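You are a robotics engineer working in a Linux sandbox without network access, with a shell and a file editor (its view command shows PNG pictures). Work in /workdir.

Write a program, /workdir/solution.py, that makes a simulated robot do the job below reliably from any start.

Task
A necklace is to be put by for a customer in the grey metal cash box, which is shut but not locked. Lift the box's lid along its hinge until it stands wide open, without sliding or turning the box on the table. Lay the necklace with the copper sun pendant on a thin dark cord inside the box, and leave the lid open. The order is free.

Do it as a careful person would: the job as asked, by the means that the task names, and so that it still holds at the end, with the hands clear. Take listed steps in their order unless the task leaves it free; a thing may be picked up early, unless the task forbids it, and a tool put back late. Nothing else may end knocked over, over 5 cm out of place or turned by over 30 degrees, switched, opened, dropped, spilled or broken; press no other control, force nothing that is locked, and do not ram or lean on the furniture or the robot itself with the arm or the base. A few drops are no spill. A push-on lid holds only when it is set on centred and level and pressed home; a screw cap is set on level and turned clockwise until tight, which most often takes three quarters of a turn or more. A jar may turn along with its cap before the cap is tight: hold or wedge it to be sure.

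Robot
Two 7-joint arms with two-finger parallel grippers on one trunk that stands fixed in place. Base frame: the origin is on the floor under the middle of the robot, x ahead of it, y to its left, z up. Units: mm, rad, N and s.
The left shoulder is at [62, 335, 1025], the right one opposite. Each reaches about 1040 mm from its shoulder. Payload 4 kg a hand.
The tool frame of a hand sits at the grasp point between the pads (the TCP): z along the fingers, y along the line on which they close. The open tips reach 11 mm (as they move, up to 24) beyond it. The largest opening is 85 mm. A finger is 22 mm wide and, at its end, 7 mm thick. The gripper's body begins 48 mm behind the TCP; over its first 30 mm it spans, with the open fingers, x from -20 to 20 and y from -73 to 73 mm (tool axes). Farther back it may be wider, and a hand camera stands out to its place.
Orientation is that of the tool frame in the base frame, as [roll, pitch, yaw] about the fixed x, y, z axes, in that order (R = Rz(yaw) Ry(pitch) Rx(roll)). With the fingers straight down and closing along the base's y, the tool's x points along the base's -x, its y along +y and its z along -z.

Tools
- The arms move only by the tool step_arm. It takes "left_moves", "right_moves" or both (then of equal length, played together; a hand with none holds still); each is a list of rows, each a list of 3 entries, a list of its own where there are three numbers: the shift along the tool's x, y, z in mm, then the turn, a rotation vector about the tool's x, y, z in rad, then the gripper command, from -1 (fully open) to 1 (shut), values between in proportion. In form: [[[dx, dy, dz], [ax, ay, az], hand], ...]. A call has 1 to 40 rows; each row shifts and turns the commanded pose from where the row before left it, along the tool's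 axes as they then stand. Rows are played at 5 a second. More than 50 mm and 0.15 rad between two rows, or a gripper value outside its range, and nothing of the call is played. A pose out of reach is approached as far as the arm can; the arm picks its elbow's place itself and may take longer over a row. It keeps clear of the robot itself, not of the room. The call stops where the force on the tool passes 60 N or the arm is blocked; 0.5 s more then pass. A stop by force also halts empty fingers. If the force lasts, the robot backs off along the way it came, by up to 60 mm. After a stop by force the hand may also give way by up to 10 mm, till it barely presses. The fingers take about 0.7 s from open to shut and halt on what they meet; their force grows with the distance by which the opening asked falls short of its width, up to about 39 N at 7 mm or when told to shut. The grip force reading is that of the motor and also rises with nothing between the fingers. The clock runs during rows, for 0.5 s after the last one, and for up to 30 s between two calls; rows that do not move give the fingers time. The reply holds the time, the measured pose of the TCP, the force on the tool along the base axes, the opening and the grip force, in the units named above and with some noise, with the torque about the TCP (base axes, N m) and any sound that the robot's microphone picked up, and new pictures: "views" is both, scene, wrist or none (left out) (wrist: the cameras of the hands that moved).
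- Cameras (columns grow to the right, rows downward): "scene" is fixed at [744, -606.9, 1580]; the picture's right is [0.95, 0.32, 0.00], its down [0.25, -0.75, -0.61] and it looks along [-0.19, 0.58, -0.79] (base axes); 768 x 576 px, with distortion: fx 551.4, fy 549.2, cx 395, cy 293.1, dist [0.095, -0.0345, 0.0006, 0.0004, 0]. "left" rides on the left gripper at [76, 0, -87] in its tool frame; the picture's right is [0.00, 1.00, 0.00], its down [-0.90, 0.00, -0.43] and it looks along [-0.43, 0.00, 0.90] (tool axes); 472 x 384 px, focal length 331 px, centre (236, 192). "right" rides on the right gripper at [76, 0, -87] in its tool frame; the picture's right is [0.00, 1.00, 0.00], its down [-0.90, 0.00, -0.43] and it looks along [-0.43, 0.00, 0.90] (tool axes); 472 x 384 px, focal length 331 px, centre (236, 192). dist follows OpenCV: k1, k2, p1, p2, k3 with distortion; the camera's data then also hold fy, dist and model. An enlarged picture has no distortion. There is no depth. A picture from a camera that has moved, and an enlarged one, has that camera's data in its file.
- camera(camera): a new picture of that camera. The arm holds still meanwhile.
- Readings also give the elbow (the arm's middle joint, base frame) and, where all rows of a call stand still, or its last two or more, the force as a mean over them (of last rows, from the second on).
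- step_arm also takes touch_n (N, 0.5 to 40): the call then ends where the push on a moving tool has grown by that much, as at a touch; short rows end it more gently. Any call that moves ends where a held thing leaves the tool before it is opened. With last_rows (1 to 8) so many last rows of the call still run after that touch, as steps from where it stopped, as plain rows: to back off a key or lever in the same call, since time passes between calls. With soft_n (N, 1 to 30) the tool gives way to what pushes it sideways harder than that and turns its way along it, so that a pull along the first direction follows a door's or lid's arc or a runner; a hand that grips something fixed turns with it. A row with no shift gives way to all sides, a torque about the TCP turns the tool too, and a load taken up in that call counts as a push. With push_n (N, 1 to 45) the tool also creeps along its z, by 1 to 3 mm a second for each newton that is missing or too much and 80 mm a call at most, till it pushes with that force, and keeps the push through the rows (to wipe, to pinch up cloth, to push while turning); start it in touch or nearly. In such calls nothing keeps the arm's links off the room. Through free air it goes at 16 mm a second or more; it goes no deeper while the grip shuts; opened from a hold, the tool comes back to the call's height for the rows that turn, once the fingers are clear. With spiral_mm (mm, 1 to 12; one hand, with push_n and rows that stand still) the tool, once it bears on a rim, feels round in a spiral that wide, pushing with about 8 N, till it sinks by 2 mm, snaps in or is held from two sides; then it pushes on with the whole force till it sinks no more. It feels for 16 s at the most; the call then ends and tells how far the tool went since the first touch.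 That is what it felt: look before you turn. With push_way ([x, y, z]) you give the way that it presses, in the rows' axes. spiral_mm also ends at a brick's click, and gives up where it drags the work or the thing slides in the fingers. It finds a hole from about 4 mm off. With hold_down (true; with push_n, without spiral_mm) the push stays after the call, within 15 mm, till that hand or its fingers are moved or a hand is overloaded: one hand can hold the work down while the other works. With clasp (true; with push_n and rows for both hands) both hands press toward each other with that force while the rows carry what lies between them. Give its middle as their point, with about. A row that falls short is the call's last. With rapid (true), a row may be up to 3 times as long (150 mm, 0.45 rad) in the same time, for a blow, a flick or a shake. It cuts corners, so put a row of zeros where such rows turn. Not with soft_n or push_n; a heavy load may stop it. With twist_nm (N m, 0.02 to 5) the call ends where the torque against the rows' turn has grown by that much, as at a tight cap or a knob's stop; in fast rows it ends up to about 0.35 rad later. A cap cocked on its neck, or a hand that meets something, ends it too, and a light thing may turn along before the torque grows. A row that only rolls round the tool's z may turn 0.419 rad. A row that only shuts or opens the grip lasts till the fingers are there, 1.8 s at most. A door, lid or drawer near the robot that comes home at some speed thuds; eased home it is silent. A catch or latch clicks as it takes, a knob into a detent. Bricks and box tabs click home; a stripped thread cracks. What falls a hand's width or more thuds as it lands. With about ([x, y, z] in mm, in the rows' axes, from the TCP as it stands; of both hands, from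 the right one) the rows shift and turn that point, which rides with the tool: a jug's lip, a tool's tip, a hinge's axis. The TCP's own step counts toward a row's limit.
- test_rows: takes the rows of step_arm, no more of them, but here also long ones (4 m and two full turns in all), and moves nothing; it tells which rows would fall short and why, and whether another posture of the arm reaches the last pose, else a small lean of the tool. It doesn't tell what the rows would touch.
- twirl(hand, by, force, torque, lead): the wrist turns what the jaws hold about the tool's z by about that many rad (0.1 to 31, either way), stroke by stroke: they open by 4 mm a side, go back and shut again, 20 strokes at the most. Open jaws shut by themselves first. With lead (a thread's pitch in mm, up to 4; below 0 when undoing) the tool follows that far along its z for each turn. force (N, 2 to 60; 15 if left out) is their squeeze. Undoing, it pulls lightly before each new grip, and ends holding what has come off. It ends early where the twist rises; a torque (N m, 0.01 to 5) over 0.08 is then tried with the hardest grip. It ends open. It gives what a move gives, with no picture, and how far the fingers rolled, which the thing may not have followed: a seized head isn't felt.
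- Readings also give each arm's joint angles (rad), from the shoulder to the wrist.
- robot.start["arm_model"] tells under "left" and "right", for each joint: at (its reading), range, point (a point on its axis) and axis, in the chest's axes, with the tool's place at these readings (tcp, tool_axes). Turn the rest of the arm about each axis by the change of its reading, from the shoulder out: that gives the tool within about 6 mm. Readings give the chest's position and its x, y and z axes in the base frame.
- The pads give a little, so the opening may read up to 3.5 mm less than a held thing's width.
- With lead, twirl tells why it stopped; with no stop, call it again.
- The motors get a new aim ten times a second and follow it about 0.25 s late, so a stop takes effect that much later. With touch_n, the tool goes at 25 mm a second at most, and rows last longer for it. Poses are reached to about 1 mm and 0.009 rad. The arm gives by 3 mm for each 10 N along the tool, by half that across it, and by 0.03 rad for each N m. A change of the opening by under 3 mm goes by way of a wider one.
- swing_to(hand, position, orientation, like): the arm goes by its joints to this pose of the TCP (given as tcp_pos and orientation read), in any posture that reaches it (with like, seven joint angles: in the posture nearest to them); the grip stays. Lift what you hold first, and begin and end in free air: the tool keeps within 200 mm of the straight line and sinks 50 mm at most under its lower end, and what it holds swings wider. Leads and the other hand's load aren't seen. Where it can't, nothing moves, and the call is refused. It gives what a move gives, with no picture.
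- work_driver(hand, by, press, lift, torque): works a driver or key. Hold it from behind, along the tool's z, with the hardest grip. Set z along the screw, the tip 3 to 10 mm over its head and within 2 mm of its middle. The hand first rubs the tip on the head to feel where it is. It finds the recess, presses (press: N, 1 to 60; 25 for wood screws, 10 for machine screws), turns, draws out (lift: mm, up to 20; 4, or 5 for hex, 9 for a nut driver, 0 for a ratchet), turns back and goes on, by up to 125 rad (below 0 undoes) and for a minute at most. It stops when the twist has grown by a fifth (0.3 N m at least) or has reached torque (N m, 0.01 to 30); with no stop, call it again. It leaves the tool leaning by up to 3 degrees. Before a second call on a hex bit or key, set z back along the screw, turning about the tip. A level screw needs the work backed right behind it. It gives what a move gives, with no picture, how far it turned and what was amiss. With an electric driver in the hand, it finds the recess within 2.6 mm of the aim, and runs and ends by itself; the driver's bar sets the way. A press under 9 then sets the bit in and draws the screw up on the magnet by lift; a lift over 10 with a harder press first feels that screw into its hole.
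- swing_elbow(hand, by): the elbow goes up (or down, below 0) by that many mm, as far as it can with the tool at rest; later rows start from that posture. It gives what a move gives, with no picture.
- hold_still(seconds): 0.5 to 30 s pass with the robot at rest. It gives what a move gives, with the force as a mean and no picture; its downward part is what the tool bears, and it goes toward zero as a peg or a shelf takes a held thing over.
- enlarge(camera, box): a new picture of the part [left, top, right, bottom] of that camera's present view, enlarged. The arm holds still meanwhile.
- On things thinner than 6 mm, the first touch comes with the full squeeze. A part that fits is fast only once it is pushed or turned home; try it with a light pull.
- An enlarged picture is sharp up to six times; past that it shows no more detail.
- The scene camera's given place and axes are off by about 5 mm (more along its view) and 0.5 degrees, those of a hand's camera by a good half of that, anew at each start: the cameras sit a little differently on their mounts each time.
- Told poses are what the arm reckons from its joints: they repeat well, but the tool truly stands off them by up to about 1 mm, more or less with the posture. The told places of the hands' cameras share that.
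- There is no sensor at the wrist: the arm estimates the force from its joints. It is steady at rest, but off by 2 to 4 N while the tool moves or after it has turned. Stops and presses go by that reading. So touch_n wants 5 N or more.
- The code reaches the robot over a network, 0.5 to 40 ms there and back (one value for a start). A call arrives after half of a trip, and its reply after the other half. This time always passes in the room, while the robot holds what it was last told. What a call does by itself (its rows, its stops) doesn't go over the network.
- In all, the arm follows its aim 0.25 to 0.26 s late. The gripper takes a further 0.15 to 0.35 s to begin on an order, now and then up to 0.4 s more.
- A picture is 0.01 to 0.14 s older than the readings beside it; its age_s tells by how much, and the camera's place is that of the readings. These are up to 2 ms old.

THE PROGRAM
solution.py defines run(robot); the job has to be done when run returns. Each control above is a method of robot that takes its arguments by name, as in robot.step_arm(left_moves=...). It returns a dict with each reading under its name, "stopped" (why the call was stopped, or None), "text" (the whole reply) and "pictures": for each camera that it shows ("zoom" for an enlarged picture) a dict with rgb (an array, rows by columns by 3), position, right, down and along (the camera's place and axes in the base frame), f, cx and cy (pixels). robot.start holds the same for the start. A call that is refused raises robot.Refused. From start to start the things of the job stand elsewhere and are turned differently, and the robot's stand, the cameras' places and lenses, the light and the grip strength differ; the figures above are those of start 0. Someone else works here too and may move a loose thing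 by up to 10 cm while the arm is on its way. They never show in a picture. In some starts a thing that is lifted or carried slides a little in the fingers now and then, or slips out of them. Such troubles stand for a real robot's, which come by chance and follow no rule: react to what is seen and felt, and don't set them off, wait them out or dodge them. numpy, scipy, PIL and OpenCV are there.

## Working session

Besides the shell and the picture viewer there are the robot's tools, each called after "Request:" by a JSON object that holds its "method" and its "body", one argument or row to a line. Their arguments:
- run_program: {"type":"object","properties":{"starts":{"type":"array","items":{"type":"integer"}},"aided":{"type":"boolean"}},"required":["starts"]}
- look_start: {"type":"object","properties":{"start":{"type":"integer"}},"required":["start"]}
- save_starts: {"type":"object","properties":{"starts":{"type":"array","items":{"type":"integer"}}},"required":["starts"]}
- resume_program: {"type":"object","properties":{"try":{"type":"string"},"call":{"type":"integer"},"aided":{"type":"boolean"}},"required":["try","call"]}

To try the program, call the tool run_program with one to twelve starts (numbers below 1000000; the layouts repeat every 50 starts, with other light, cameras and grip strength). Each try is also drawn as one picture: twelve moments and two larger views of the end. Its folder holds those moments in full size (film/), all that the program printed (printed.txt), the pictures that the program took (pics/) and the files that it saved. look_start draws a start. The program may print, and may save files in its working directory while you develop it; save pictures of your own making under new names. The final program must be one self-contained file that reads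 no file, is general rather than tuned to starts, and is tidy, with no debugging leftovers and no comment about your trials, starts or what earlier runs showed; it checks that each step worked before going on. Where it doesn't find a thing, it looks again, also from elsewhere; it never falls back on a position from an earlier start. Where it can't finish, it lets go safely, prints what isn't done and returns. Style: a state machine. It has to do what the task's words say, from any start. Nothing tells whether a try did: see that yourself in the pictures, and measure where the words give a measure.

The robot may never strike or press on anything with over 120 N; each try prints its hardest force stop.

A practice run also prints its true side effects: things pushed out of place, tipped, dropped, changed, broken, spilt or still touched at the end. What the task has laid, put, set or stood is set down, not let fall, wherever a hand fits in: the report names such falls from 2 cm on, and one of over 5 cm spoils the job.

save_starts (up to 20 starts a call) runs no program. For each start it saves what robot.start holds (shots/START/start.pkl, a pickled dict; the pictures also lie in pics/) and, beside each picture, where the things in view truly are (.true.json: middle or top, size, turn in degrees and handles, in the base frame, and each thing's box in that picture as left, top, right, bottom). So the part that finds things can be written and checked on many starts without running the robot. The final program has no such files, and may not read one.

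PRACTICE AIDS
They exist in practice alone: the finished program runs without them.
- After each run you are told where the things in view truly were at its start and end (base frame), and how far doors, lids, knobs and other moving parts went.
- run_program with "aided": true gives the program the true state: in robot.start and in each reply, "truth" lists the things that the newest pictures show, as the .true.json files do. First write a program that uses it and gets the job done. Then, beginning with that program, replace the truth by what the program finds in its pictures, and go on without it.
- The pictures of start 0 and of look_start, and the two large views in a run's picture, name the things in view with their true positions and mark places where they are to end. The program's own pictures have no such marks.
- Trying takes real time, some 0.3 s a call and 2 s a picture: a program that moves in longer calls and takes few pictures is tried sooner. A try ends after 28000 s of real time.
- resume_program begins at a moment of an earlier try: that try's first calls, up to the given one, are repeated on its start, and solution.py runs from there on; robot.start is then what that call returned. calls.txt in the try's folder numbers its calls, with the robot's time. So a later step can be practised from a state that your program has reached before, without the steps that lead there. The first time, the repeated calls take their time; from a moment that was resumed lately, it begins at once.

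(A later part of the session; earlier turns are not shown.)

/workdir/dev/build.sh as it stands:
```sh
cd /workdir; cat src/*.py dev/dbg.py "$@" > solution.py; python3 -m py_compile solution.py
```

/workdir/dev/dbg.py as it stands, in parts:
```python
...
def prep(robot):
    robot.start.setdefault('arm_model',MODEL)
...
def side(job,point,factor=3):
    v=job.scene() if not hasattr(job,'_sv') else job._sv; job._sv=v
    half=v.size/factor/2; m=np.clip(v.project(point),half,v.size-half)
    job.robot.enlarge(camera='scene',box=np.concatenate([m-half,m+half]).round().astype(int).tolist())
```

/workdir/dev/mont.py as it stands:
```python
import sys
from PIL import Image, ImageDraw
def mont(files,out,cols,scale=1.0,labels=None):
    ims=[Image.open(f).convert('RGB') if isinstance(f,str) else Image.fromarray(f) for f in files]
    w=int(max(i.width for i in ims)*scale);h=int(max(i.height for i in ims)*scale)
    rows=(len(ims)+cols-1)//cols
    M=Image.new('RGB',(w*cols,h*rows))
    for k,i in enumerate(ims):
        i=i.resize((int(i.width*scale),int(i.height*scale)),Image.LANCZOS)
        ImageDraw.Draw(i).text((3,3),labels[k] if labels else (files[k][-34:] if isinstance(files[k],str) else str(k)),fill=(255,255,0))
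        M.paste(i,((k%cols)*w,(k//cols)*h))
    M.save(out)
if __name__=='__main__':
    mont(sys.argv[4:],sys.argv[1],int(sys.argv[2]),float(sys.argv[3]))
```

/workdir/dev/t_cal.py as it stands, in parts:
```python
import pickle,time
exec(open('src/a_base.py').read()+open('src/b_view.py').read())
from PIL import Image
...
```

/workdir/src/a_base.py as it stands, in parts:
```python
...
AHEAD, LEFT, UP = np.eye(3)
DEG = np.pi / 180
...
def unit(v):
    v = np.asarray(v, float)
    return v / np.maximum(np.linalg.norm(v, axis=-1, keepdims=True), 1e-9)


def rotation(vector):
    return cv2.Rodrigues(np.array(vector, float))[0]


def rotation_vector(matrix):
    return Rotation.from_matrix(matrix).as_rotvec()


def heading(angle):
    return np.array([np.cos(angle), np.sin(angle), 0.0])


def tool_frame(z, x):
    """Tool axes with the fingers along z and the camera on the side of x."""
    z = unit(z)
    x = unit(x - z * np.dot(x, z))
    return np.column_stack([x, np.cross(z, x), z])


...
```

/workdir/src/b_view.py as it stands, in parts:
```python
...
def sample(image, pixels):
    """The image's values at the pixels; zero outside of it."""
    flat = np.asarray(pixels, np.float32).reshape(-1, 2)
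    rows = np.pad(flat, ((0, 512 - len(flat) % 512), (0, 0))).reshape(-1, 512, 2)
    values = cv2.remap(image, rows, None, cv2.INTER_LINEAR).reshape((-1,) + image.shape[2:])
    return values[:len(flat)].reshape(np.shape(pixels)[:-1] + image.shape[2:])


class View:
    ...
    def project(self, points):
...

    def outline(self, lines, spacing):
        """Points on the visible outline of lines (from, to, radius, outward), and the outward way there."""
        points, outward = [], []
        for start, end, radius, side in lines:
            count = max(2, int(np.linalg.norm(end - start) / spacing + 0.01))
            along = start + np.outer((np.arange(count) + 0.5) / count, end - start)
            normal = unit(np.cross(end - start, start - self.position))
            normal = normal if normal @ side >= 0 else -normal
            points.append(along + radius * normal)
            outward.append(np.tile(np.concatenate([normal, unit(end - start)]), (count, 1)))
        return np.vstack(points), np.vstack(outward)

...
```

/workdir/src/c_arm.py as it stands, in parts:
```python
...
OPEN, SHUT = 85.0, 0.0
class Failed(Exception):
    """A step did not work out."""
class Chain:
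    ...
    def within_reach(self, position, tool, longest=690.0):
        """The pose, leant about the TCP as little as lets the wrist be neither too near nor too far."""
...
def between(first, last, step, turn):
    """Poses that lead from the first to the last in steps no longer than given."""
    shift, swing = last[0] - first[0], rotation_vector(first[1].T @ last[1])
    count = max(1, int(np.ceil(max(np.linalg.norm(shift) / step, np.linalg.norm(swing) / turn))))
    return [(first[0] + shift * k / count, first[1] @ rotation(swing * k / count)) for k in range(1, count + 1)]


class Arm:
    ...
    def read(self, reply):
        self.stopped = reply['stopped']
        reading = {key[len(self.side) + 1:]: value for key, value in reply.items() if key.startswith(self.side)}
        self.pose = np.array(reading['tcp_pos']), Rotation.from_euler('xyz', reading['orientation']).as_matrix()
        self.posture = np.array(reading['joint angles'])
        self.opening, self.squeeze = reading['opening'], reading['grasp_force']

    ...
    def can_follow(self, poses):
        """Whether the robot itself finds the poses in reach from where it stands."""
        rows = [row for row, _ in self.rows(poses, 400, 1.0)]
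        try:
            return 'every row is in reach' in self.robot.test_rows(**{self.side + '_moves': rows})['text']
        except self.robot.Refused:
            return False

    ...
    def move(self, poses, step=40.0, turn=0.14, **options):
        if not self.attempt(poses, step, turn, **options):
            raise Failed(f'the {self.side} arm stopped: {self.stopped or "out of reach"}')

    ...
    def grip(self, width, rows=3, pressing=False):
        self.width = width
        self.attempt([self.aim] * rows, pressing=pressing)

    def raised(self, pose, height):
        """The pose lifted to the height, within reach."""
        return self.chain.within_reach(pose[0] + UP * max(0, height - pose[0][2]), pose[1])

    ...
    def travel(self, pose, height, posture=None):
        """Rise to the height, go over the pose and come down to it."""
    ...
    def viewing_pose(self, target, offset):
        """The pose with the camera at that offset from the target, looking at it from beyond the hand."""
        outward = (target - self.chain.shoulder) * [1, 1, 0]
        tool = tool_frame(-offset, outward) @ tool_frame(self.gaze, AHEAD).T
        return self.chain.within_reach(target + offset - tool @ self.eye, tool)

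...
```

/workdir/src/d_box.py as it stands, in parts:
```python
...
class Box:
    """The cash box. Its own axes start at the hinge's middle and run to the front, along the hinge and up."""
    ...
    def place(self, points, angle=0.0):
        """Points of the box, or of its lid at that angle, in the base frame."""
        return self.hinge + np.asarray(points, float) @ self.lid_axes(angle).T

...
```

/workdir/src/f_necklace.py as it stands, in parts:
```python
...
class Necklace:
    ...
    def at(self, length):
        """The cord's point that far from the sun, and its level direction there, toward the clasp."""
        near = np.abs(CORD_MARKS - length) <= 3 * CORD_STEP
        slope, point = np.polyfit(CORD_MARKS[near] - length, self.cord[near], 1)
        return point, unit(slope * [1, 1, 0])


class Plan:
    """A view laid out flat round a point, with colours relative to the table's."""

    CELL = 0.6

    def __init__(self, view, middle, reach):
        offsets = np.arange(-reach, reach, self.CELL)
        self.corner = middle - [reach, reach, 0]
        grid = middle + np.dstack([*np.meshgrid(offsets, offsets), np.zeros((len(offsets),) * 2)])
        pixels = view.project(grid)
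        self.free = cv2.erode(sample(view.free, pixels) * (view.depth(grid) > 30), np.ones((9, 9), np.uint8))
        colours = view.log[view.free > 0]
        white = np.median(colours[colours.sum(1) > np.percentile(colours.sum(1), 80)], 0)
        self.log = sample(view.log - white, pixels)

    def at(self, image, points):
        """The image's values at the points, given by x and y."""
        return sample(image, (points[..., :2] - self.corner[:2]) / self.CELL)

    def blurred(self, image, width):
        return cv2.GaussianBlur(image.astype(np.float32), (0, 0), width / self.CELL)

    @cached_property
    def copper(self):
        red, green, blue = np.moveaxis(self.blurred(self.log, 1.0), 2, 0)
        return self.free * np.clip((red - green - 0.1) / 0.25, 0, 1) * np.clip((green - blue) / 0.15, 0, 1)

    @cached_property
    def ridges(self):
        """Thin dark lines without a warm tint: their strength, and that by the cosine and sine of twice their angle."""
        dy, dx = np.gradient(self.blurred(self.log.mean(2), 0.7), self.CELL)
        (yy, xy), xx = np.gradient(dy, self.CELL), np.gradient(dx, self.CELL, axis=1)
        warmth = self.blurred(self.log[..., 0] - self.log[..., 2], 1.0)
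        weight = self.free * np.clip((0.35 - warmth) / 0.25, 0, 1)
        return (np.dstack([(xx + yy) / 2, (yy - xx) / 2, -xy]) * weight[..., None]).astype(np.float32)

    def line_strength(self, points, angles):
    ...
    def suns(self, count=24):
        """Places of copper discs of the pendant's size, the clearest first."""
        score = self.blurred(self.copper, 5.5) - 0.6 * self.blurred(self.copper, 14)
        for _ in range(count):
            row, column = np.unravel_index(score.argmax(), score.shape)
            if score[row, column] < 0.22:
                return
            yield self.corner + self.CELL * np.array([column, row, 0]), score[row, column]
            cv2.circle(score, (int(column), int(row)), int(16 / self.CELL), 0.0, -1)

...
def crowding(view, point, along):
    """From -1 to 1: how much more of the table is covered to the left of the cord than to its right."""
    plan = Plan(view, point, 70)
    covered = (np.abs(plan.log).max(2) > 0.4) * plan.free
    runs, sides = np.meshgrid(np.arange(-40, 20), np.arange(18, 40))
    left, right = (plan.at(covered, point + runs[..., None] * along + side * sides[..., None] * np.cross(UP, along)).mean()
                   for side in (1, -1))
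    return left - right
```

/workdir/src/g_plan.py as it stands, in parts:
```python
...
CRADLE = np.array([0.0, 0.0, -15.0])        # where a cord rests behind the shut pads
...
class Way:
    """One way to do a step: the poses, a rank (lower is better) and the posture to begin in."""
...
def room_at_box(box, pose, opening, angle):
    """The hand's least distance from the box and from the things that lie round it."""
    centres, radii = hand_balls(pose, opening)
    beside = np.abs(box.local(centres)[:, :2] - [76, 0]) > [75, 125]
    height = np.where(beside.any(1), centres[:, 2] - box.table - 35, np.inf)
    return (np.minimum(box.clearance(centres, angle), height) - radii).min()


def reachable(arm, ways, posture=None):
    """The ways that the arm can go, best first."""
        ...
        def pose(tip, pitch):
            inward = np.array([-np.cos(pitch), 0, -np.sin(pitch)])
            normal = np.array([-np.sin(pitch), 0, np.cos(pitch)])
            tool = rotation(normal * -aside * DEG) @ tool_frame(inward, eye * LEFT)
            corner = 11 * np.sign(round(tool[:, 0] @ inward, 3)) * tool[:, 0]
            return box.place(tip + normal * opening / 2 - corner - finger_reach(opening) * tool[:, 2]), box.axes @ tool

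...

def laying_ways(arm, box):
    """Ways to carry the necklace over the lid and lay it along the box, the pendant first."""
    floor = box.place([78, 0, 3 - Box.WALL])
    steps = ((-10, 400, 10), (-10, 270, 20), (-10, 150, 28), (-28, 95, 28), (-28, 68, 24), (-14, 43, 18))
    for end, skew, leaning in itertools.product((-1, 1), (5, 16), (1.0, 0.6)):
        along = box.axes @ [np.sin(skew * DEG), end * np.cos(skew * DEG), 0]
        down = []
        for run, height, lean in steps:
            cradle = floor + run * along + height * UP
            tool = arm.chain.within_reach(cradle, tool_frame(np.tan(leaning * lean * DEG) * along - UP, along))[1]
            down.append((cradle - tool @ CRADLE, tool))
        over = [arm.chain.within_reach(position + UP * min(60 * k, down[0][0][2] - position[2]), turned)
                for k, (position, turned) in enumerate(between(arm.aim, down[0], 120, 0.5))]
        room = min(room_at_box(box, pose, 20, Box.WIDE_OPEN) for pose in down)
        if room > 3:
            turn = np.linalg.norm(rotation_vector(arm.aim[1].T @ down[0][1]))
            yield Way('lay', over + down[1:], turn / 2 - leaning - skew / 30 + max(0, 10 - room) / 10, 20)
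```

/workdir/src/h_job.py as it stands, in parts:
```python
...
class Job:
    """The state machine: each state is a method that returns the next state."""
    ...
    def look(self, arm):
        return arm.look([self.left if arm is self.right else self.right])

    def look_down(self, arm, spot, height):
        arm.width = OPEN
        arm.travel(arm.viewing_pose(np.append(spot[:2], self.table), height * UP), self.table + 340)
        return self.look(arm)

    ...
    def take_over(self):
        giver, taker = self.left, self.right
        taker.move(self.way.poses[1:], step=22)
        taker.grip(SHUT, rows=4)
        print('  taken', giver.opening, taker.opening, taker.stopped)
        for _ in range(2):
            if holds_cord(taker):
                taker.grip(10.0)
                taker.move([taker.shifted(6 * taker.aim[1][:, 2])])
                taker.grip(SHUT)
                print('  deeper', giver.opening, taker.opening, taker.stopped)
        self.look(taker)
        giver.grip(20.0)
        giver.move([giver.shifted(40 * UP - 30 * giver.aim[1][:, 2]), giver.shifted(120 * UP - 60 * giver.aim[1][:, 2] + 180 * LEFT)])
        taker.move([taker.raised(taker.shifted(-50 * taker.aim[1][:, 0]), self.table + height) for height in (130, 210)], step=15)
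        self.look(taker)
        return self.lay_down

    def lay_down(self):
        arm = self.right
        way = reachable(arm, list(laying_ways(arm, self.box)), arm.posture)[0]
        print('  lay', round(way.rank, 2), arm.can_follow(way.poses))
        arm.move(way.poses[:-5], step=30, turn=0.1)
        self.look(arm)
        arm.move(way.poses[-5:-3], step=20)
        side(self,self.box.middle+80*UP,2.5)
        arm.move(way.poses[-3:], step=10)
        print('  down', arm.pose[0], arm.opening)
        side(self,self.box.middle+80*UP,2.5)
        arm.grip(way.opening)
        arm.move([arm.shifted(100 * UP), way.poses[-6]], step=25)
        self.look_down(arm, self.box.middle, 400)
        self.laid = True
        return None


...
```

View /tmp/m.png

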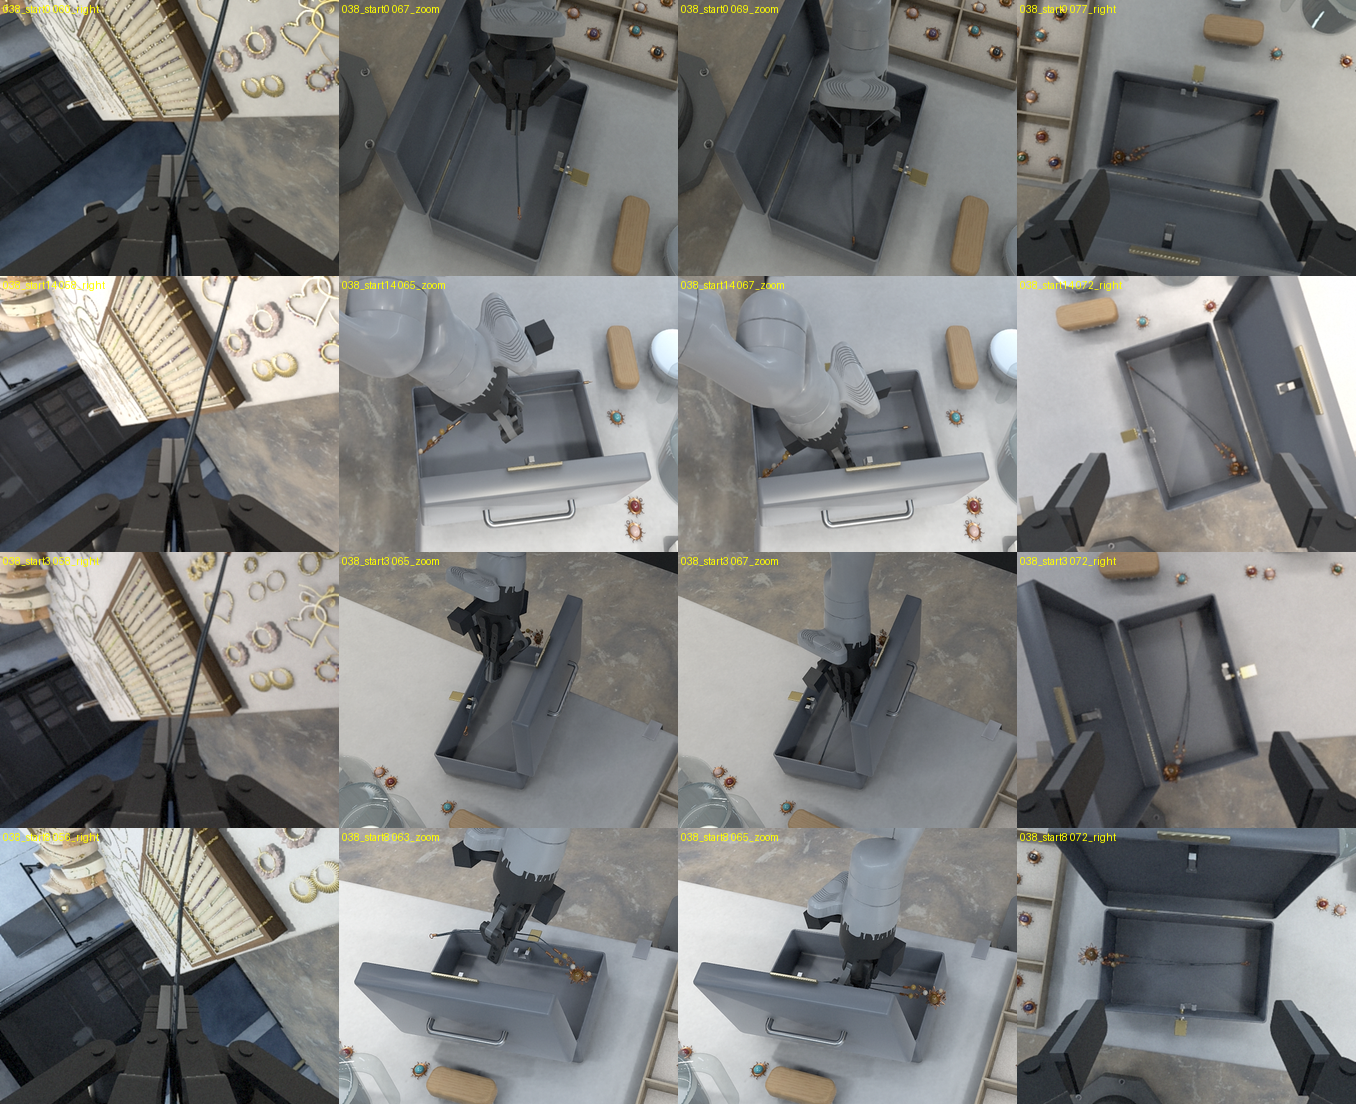

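```bash
cd /workdir && sed -n 38,48p runs/038_start8/calls.txt | tr '\n' ';'; cat >> dev/dbg.py <<'E'
def profile(job,name):
    L,R=job.left,job.right
    c=R.pose[0]+R.pose[1]@CRADLE; a=unit(R.pose[1][:,0]*[1,1,0]); v=job.look(L)
    S,H=np.meshgrid(np.arange(-160,160,.8),np.arange(40,-160,-.8))
    im=np.ascontiguousarray(sample(v.rgb,v.project(c+S[...,None]*a+H[...,None]*UP)).astype(np.uint8))
    for s in range(-160,160,20):
        for h in range(-160,40,20): cv2.circle(im,(int((s+160)/.8),int((40-h)/.8)),2 if s%100==0 and h%100==0 else 0,(0,255,255),-1)
    cv2.imwrite(f'o{name}.png',im[...,::-1])
E
cat > dev/x5.py <<'E'
def run(robot):
    prep(robot); job=Job(robot); L,R=job.left,job.right
    L.width=OPEN;R.width=SHUT
    def watch(c,k):
        d=unit(np.array([.25,-1,-.35])); tool=tool_frame(d,UP)@tool_frame(L.gaze,AHEAD).T
        L.travel((c-50*UP-330*d-tool@L.eye,tool),950); profile(job,k); print(R.pose[0],R.pose[1][:,0],L.posture)
    watch(R.pose[0],0)
    T=tool_frame(-UP,AHEAD); c=np.array([580,0,950.])
    R.move([R.chain.within_reach(*p) for p in between(R.aim,(c,T),100,.4)],step=30,turn=.1); watch(c,1); R.look()
    for k,a in enumerate((15,28,0,-15)):
        R.move([R.chain.within_reach(c,T@rotation(LEFT*a*DEG),730)],turn=.1); profile(job,k+2)
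E
sh dev/build.sh dev/x5.py
```

```text
38 70.9 s step_arm;39 73.0 s step_arm;40 75.1 s step_arm;41 75.2 s camera;42 76.7 s step_arm;43 79.6 s step_arm;44 82.5 s step_arm;45 82.5 s camera;46 82.6 s test_rows;47 88.3 s step_arm;48 88.3 s camera;
```

Request:
{"method": "resume_program", "body": {
  "try": "038_start8",
  "call": 45
}}

```text
start 8: the program crashed; ended at 83 s after 2 calls; force stops 0; side effects: sun cord is still touched; picture: runs/039_start8/film.png
truly, at the start (base frame, mm): lid of the cash box middle [789.0, -227.0, 828.0], turned to -0.0 degrees (shut 0.0, open 100.0); copper sun necklace middle [791.0, 334.0, 753.0], turned -90.0 degrees; cash box middle [785.0, -227.0, 777.0], turned -86.0 degrees; turquoise shell pendant middle [680.0, 132.0, 757.0], turned -90.0 degrees; drop charm middle [677.0, 163.0, 756.0], turned -90.0 degrees; green stone pendant middle [681.0, 185.0, 759.0], turned -90.0 degrees; dolphin charm middle [686.0, 153.0, 756.0], turned -90.0 degrees; malachite sun pendant middle [685.0, 78.0, 758.0], turned -90.0 degrees; cash box key middle [719.0, -239.0, 785.0], turned to 90.0 degrees (shut 0.0, open 90.0); shell charm middle [702.0, 148.0, 756.0], turned -90.0 degrees; linen liner middle [702.0, 150.0, 753.0], turned -90.0 degrees; lapis sun pendant middle [685.0, 23.0, 758.0], turned -90.0 degrees; seahorse charm middle [709.0, 158.0, 758.0], turned -90.0 degrees; copper sun charm middle [716.0, 135.0, 758.0], turned -90.0 degrees; linen liner middle [702.0, 48.0, 754.0], turned -90.0 degrees
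truly, at the end (base frame, mm): lid of the cash box middle [901.0, -220.0, 878.0], turned to 100.0 degrees (shut 0.0, open 100.0); copper sun necklace middle [657.0, 374.0, 944.0], turned -90.0 degrees; cash box middle [786.0, -227.0, 777.0], turned -86.0 degrees; beaded ring earring middle [684.0, 378.0, 752.0], turned -90.0 degrees; beaded ring earring middle [683.0, 405.0, 752.0], turned -90.0 degrees; wire heart earring middle [734.0, 368.0, 753.0], turned -90.0 degrees; wire heart earring middle [733.0, 403.0, 752.0], turned -90.0 degrees; fluted hoop earring middle [686.0, 460.0, 751.0], turned -90.0 degrees; rose quartz earring middle [743.0, 455.0, 754.0], turned -90.0 degrees; oval hoop earring middle [788.0, 378.0, 752.0], turned -90.0 degrees; oval hoop earring middle [791.0, 359.0, 752.0], turned -90.0 degrees; fluted hoop earring middle [688.0, 491.0, 751.0], turned -90.0 degrees; large hoop earring middle [791.0, 413.0, 751.0], turned -90.0 degrees; copper bangle middle [697.0, 250.0, 756.0], turned -90.0 degrees; linen liner middle [702.0, 252.0, 754.0], turned -90.0 degrees; large hoop earring middle [792.0, 437.0, 751.0], turned -90.0 degrees
truly, parts that move: lid of the cash box turns from 0 (shut) to 100 (open) degrees: -0 at the start, -0 to 100 on the way, 100 at the end; cash box key turns from 0 (shut) to 90 (open) degrees: 90 at the start, 90 to 90 on the way, 90 at the end; lid of the ultrasonic cleaner turns from 0 (shut) to 100 (open) degrees: -0 at the start, -0 to -0 on the way, -0 at the end
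Traceback (most recent call last):
  File "solution.py", line 1074, in run
    watch(R.pose[0],0)
    ~~~~~^^^^^^^^^^^^^
  File "solution.py", line 1073, in watch
    L.travel((c-50*UP-330*d-tool@L.eye,tool),950); profile(job,k); print(R.pose[0],R.pose[1][:,0],L.posture)
    ~~~~~~~~^^^^^^^^^^^^^^^^^^^^^^^^^^^^^^^^^^^^^
  File "solution.py", line 363, in travel
    raise Failed(f'the {self.side} arm cannot reach {pose[0].round()}')
<run_path>.Failed: the left arm cannot reach [628. 590. 951.]
```

```bash
cd /workdir && d=$(ls -d runs/* | tail -1); python3 dev/mont.py /tmp/m.png 3 1.2 $(find $d -name 'o?.png' | sort)
```

```text
Traceback (most recent call last):
  File "/workdir/dev/mont.py", line 14, in <module>
    mont(sys.argv[4:],sys.argv[1],int(sys.argv[2]),float(sys.argv[3]))
    ~~~~^^^^^^^^^^^^^^^^^^^^^^^^^^^^^^^^^^^^^^^^^^^^^^^^^^^^^^^^^^^^^^
  File "/workdir/dev/mont.py", line 5, in mont
    w=int(max(i.width for i in ims)*scale);h=int(max(i.height for i in ims)*scale)
          ~~~^^^^^^^^^^^^^^^^^^^^^^
ValueError: max() iterable argument is empty
```

View /tmp/m.png

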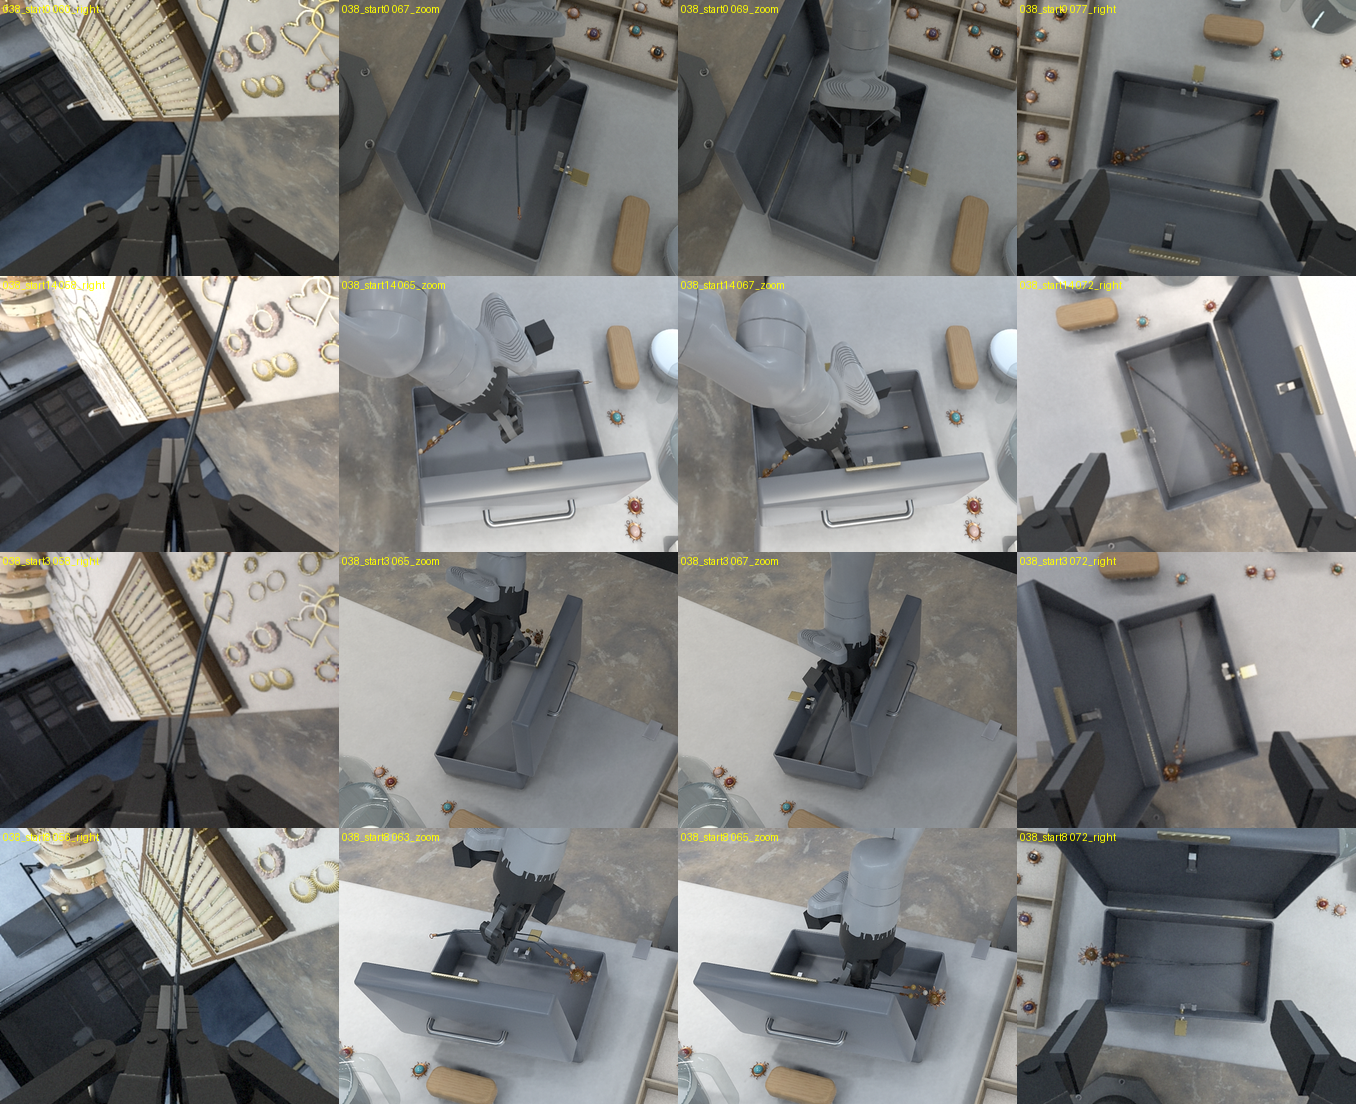

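```bash
cd /workdir && cat > dev/x5.py <<'E'
def run(robot):
    prep(robot); job=Job(robot); L,R=job.left,job.right
    L.width=OPEN;R.width=SHUT
    side(job,R.pose[0]-30*UP,4); print(R.pose[0],R.pose[1].T*10)
    T=tool_frame(-UP,heading(25*DEG)); c=np.array([620,-20,950.])
    R.move([R.chain.within_reach(*p) for p in between(R.aim,(c,T),100,.4)],step=30,turn=.1)
    L.travel(L.viewing_pose(c-50*UP,330*unit([-.45,1,.4])),950); profile(job,1); R.look()
    for k,a in enumerate((15,28,0,-15)):
        R.move([R.chain.within_reach(c,T@rotation(LEFT*a*DEG),730)],turn=.1); profile(job,k+2); print(R.pose[1][:,0]*10)
E
sh dev/build.sh dev/x5.py; rm /tmp/m.png
```

```text
(no output)
```

Request:
{"method": "resume_program", "body": {
  "try": "038_start8",
  "call": 45
}}

```text
start 8: the program ran to its end; ended at 102 s after 18 calls; force stops 0; side effects: sun cord is still touched; picture: runs/040_start8/film.png
truly, at the start (base frame, mm): lid of the cash box middle [789.0, -227.0, 828.0], turned to -0.0 degrees (shut 0.0, open 100.0); copper sun necklace middle [791.0, 334.0, 753.0], turned -90.0 degrees; cash box middle [785.0, -227.0, 777.0], turned -86.0 degrees; turquoise shell pendant middle [680.0, 132.0, 757.0], turned -90.0 degrees; drop charm middle [677.0, 163.0, 756.0], turned -90.0 degrees; green stone pendant middle [681.0, 185.0, 759.0], turned -90.0 degrees; dolphin charm middle [686.0, 153.0, 756.0], turned -90.0 degrees; malachite sun pendant middle [685.0, 78.0, 758.0], turned -90.0 degrees; cash box key middle [719.0, -239.0, 785.0], turned to 90.0 degrees (shut 0.0, open 90.0); shell charm middle [702.0, 148.0, 756.0], turned -90.0 degrees; linen liner middle [702.0, 150.0, 753.0], turned -90.0 degrees; lapis sun pendant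 middle [685.0, 23.0, 758.0], turned -90.0 degrees; seahorse charm middle [709.0, 158.0, 758.0], turned -90.0 degrees; copper sun charm middle [716.0, 135.0, 758.0], turned -90.0 degrees; linen liner middle [702.0, 48.0, 754.0], turned -90.0 degrees
truly, at the end (base frame, mm): lid of the cash box middle [901.0, -220.0, 878.0], turned to 100.0 degrees (shut 0.0, open 100.0); copper sun necklace middle [605.0, -29.0, 945.0], turned -61.0 degrees; open cash box top [790.0, -227.0, 753.0], turned -86.0 degrees; cash box middle [786.0, -227.0, 777.0], turned -86.0 degrees; lapis sun pendant middle [685.0, 23.0, 758.0], turned -90.0 degrees; linen liner middle [702.0, 48.0, 754.0], turned -90.0 degrees; malachite sun pendant middle [685.0, 78.0, 758.0], turned -90.0 degrees; garnet sun pendant middle [725.0, 50.0, 758.0], turned -90.0 degrees; turquoise shell pendant middle [680.0, 132.0, 757.0], turned -90.0 degrees; fish bead middle [726.0, 112.0, 757.0], turned -90.0 degrees; drop charm middle [677.0, 163.0, 756.0], turned -90.0 degrees; copper sun charm middle [716.0, 135.0, 758.0], turned -90.0 degrees; green stone pendant middle [681.0, 185.0, 759.0], turned -90.0 degrees; dolphin charm middle [686.0, 153.0, 756.0], turned -90.0 degrees; shell charm middle [702.0, 148.0, 756.0], turned -90.0 degrees; enamel charm middle [741.0, 128.0, 756.0], turned -90.0 degrees
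truly, parts that move: lid of the cash box turns from 0 (shut) to 100 (open) degrees: -0 at the start, -0 to 100 on the way, 100 at the end; cash box key turns from 0 (shut) to 90 (open) degrees: 90 at the start, 90 to 90 on the way, 90 at the end
[680.7 379.  960.2] [[ 7.4 -5.1 -4.3]
 [-5.8 -1.6 -8. ]
 [ 3.4  8.4 -4.2]]
[8.7 4.1 2.6]
[8.  3.8 4.8]
[9.  4.3 0.1]
[ 9.   4.2 -1.5]
```

```bash
cd /workdir && d=$(ls -d runs/* | tail -1); python3 -c "
from PIL import Image; import glob
Image.open(glob.glob('$d/pics/*zoom.png')[0]).resize((333,250)).save('/tmp/z.png')"; python3 dev/mont.py /tmp/m.png 3 1.2 /tmp/z.png $(find $d -name 'o?.png' | sort)
```

```text
(no output)
```

View /tmp/m.png

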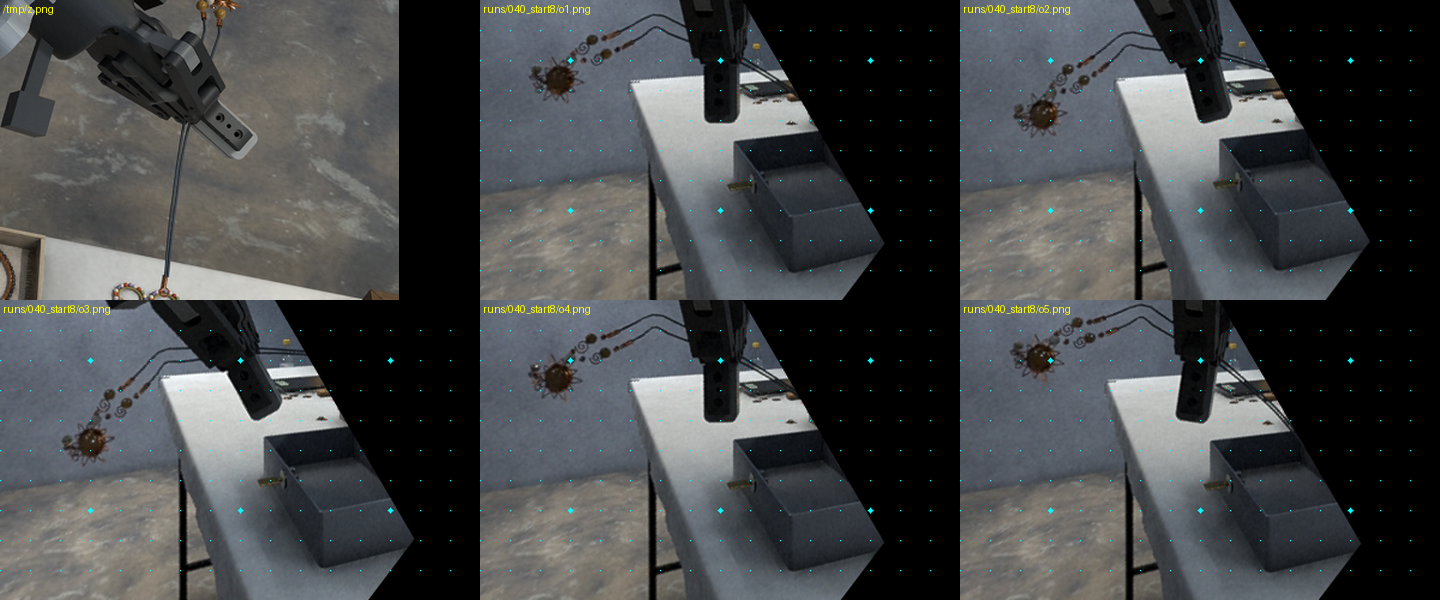

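```bash
cd /workdir && python3 - <<'E'
s=open('src/b_view.py').read()
s=s.replace('''    def outline(self''','''    @cached_property
    def tint(self):
        """Logarithmic colours, relative to those of the table, which is the brightest thing in view."""
        colours = self.log[self.free > 0]
        return self.log - np.median(colours[colours.sum(1) >= np.percentile(colours.sum(1), 80)], 0)

    def outline(self''')
open('src/b_view.py','w').write(s)
s=open('src/c_arm.py').read()
s=s.replace("outward = (target - self.chain.shoulder) * [1, 1, 0]\n        tool = tool_frame(-offset, outward)","outward = unit((target - self.chain.shoulder) * [1, 1, 0])\n        tool = tool_frame(-offset, outward + 5 * UP)")
open('src/c_arm.py','w').write(s)
s=open('src/f_necklace.py').read()
a=s.index('        colours = view.log'); b=s.index('\n    def at(self, image')
s=s[:a]+'        self.tint = sample(view.tint, pixels)\n'+s[b:]
s=s.replace('self.log','self.tint').replace('plan.log','plan.tint').replace('round a point, with colours relative to the table\'s.','round a point.')
a=s.index('    @cached_property\n    def copper'); b=s.index('    @cached_property\n    def ridges')
s=s[:a]+s[b:]
s=s.replace('''class Plan:''','''def copper_spots(tint, free, pixel):
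    """How much each place of a picture, with pixels of that size, looks like the middle of the pendant."""
    def blurred(image, width):
        return cv2.GaussianBlur(image.astype(np.float32), (0, 0), width / pixel)

    red, green, blue = np.moveaxis(blurred(tint, 1.0), 2, 0)
    copper = free * np.clip((red - green - 0.1) / 0.25, 0, 1) * np.clip((green - blue) / 0.15, 0, 1)
    return blurred(copper, 5.5) - 0.6 * blurred(copper, 14)


class Plan:''')
s=s.replace("score = self.blurred(self.copper, 5.5) - 0.6 * self.blurred(self.copper, 14)","score = copper_spots(self.tint, self.free, self.CELL)")
s+='''def hanging_sun(views, hold, tail):
    """Where all the views show the pendant, hanging from the hold on the side away from the tail; or None."""
    steps = np.arange(-140, 141, 2.5)
    offsets = np.stack(np.meshgrid(steps, steps, steps[steps < 50]), -1).reshape(-1, 3)
    lengths = np.linalg.norm(offsets, axis=1)
    places = hold + offsets[(lengths > 70) & (lengths < 145) & (np.abs(offsets @ np.cross(UP, tail)) < 20 - offsets @ tail)]
    spots = np.array([sample(copper_spots(view.tint, view.free, view.depth(places.mean(0)) / view.focal[0]),
                             view.project(places)) for view in views])
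    scores = (spots.mean(0) + spots.min(0)) / 2
    print('  hang', spots[:, scores.argmax()].round(2).tolist(), (places[scores.argmax()] - hold) @ tool_frame(UP, tail))
    return places[scores.argmax()] if scores.max() > 0.12 else None


'''
open('src/f_necklace.py','w').write(s)

s=open('src/g_plan.py').read()
a=s.index('def laying_ways')
s=s[:a]+'''def laying_ways(arm, box, sun):
    """Ways to carry the necklace over the lid and lower it along a diagonal of the box, which it just fits.

    The sun's place is given from the cradle, in the tool's axes.
    """
    for end, skew, lean, depth in itertools.product((-1, 1), (12, 20), range(0, 31, 10), (40, 50)):
        along = box.axes @ [np.sin(skew * DEG), end * np.cos(skew * DEG), 0]
        corner = box.place([depth, -end * 93, 3 - Box.WALL])
        wanted = tool_frame(np.tan(lean * DEG) * along - UP, along)
        wanted = rotation(np.cross(along, unit(wanted @ sun * [1, 1, 0]))) @ wanted
        down = []
        for height in (380, 285, 170, 120, 80, 43):
            tool = arm.chain.within_reach(corner + 95 * along + (height - 15) * UP, wanted)[1]
            down.append((corner - tool @ sun * [1, 1, 0] + height * UP - tool @ CRADLE, tool))
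        room = min(room_at_box(box, pose, 20, Box.WIDE_OPEN) for pose in down)
        if room > 3:
            turn = np.linalg.norm(rotation_vector(arm.aim[1].T @ down[1][1]))
            droop = np.arcsin(-unit(tool @ sun)[2])
            rank = turn + 3 * abs(droop - 30 * DEG) - skew / 30 + depth / 50 + max(0, 10 - room) / 10
            yield Way('lay', down, rank + along @ unit([-1, 1, 0]), 20)


'''
open('src/g_plan.py','w').write(s)

s=open('src/h_job.py').read()
a=s.index('    def lay_down'); b=s.index('def run(')
s=s[:a]+'''    def carry(self):
        arm = self.right
        ways = list(laying_ways(arm, self.box, USUAL_SUN))
        for way in ways:
            top = way.poses[0][0][2]
            way.poses[:1] = [arm.raised(pose, min(top, pose[0][2] + 60 * k))
                             for k, pose in enumerate(between(arm.aim, way.poses[0], 120, 0.5))]
        way = reachable(arm, ways, arm.posture)[0]
        arm.move(way.poses[:-4], step=30, turn=0.1)
        return self.lay_down

    def lay_down(self):
        arm, watcher = self.right, self.left
        hold, tool = arm.pose[0] + arm.pose[1] @ CRADLE, arm.pose[1]
        target, views = hold + tool @ USUAL_SUN, []
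        toward = unit((watcher.chain.shoulder - target) * [1, 1, 0])
        watcher.width = OPEN
        for bearing in (-40, -15, 10):
            watcher.travel(watcher.viewing_pose(target, 250 * rotation(UP * bearing * DEG) @ toward + 130 * UP), self.table + 280)
            views.append(watcher.look())
        sun = hanging_sun(views, hold, unit(tool[:, 0] * [1, 1, 0]))
        if sun is None:
            raise Failed('the necklace does not hang from the hand')
        way = reachable(arm, list(laying_ways(arm, self.box, (sun - hold) @ tool)), arm.posture)[0]
        print('  lay', round(way.rank, 2), round(np.arcsin(way.poses[-1][1][2, 0]) / DEG), arm.can_follow(way.poses))
        arm.move(way.poses[1:3], step=20, turn=0.1)
        self.look(arm)
        arm.move(way.poses[3:], step=10)
        side(self,self.box.middle+80*UP,2.5)
        arm.grip(way.opening)
        arm.move(way.poses[2::-1], step=25)
        self.look_down(arm, self.box.middle, 400)
        self.laid = True
        return None


'''+s[b:]
s=s.replace("return self.lay_down\n\n    def carry","return self.carry\n\n    def carry")
s=s.replace('''the job

''','''the job

USUAL_SUN = np.array([-100.0, 0.0, 30.0])   # from the cradle, in the tool's axes

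''',1)
open('src/h_job.py','w').write(s)
E
sh dev/build.sh
```

```text
(no output)
```

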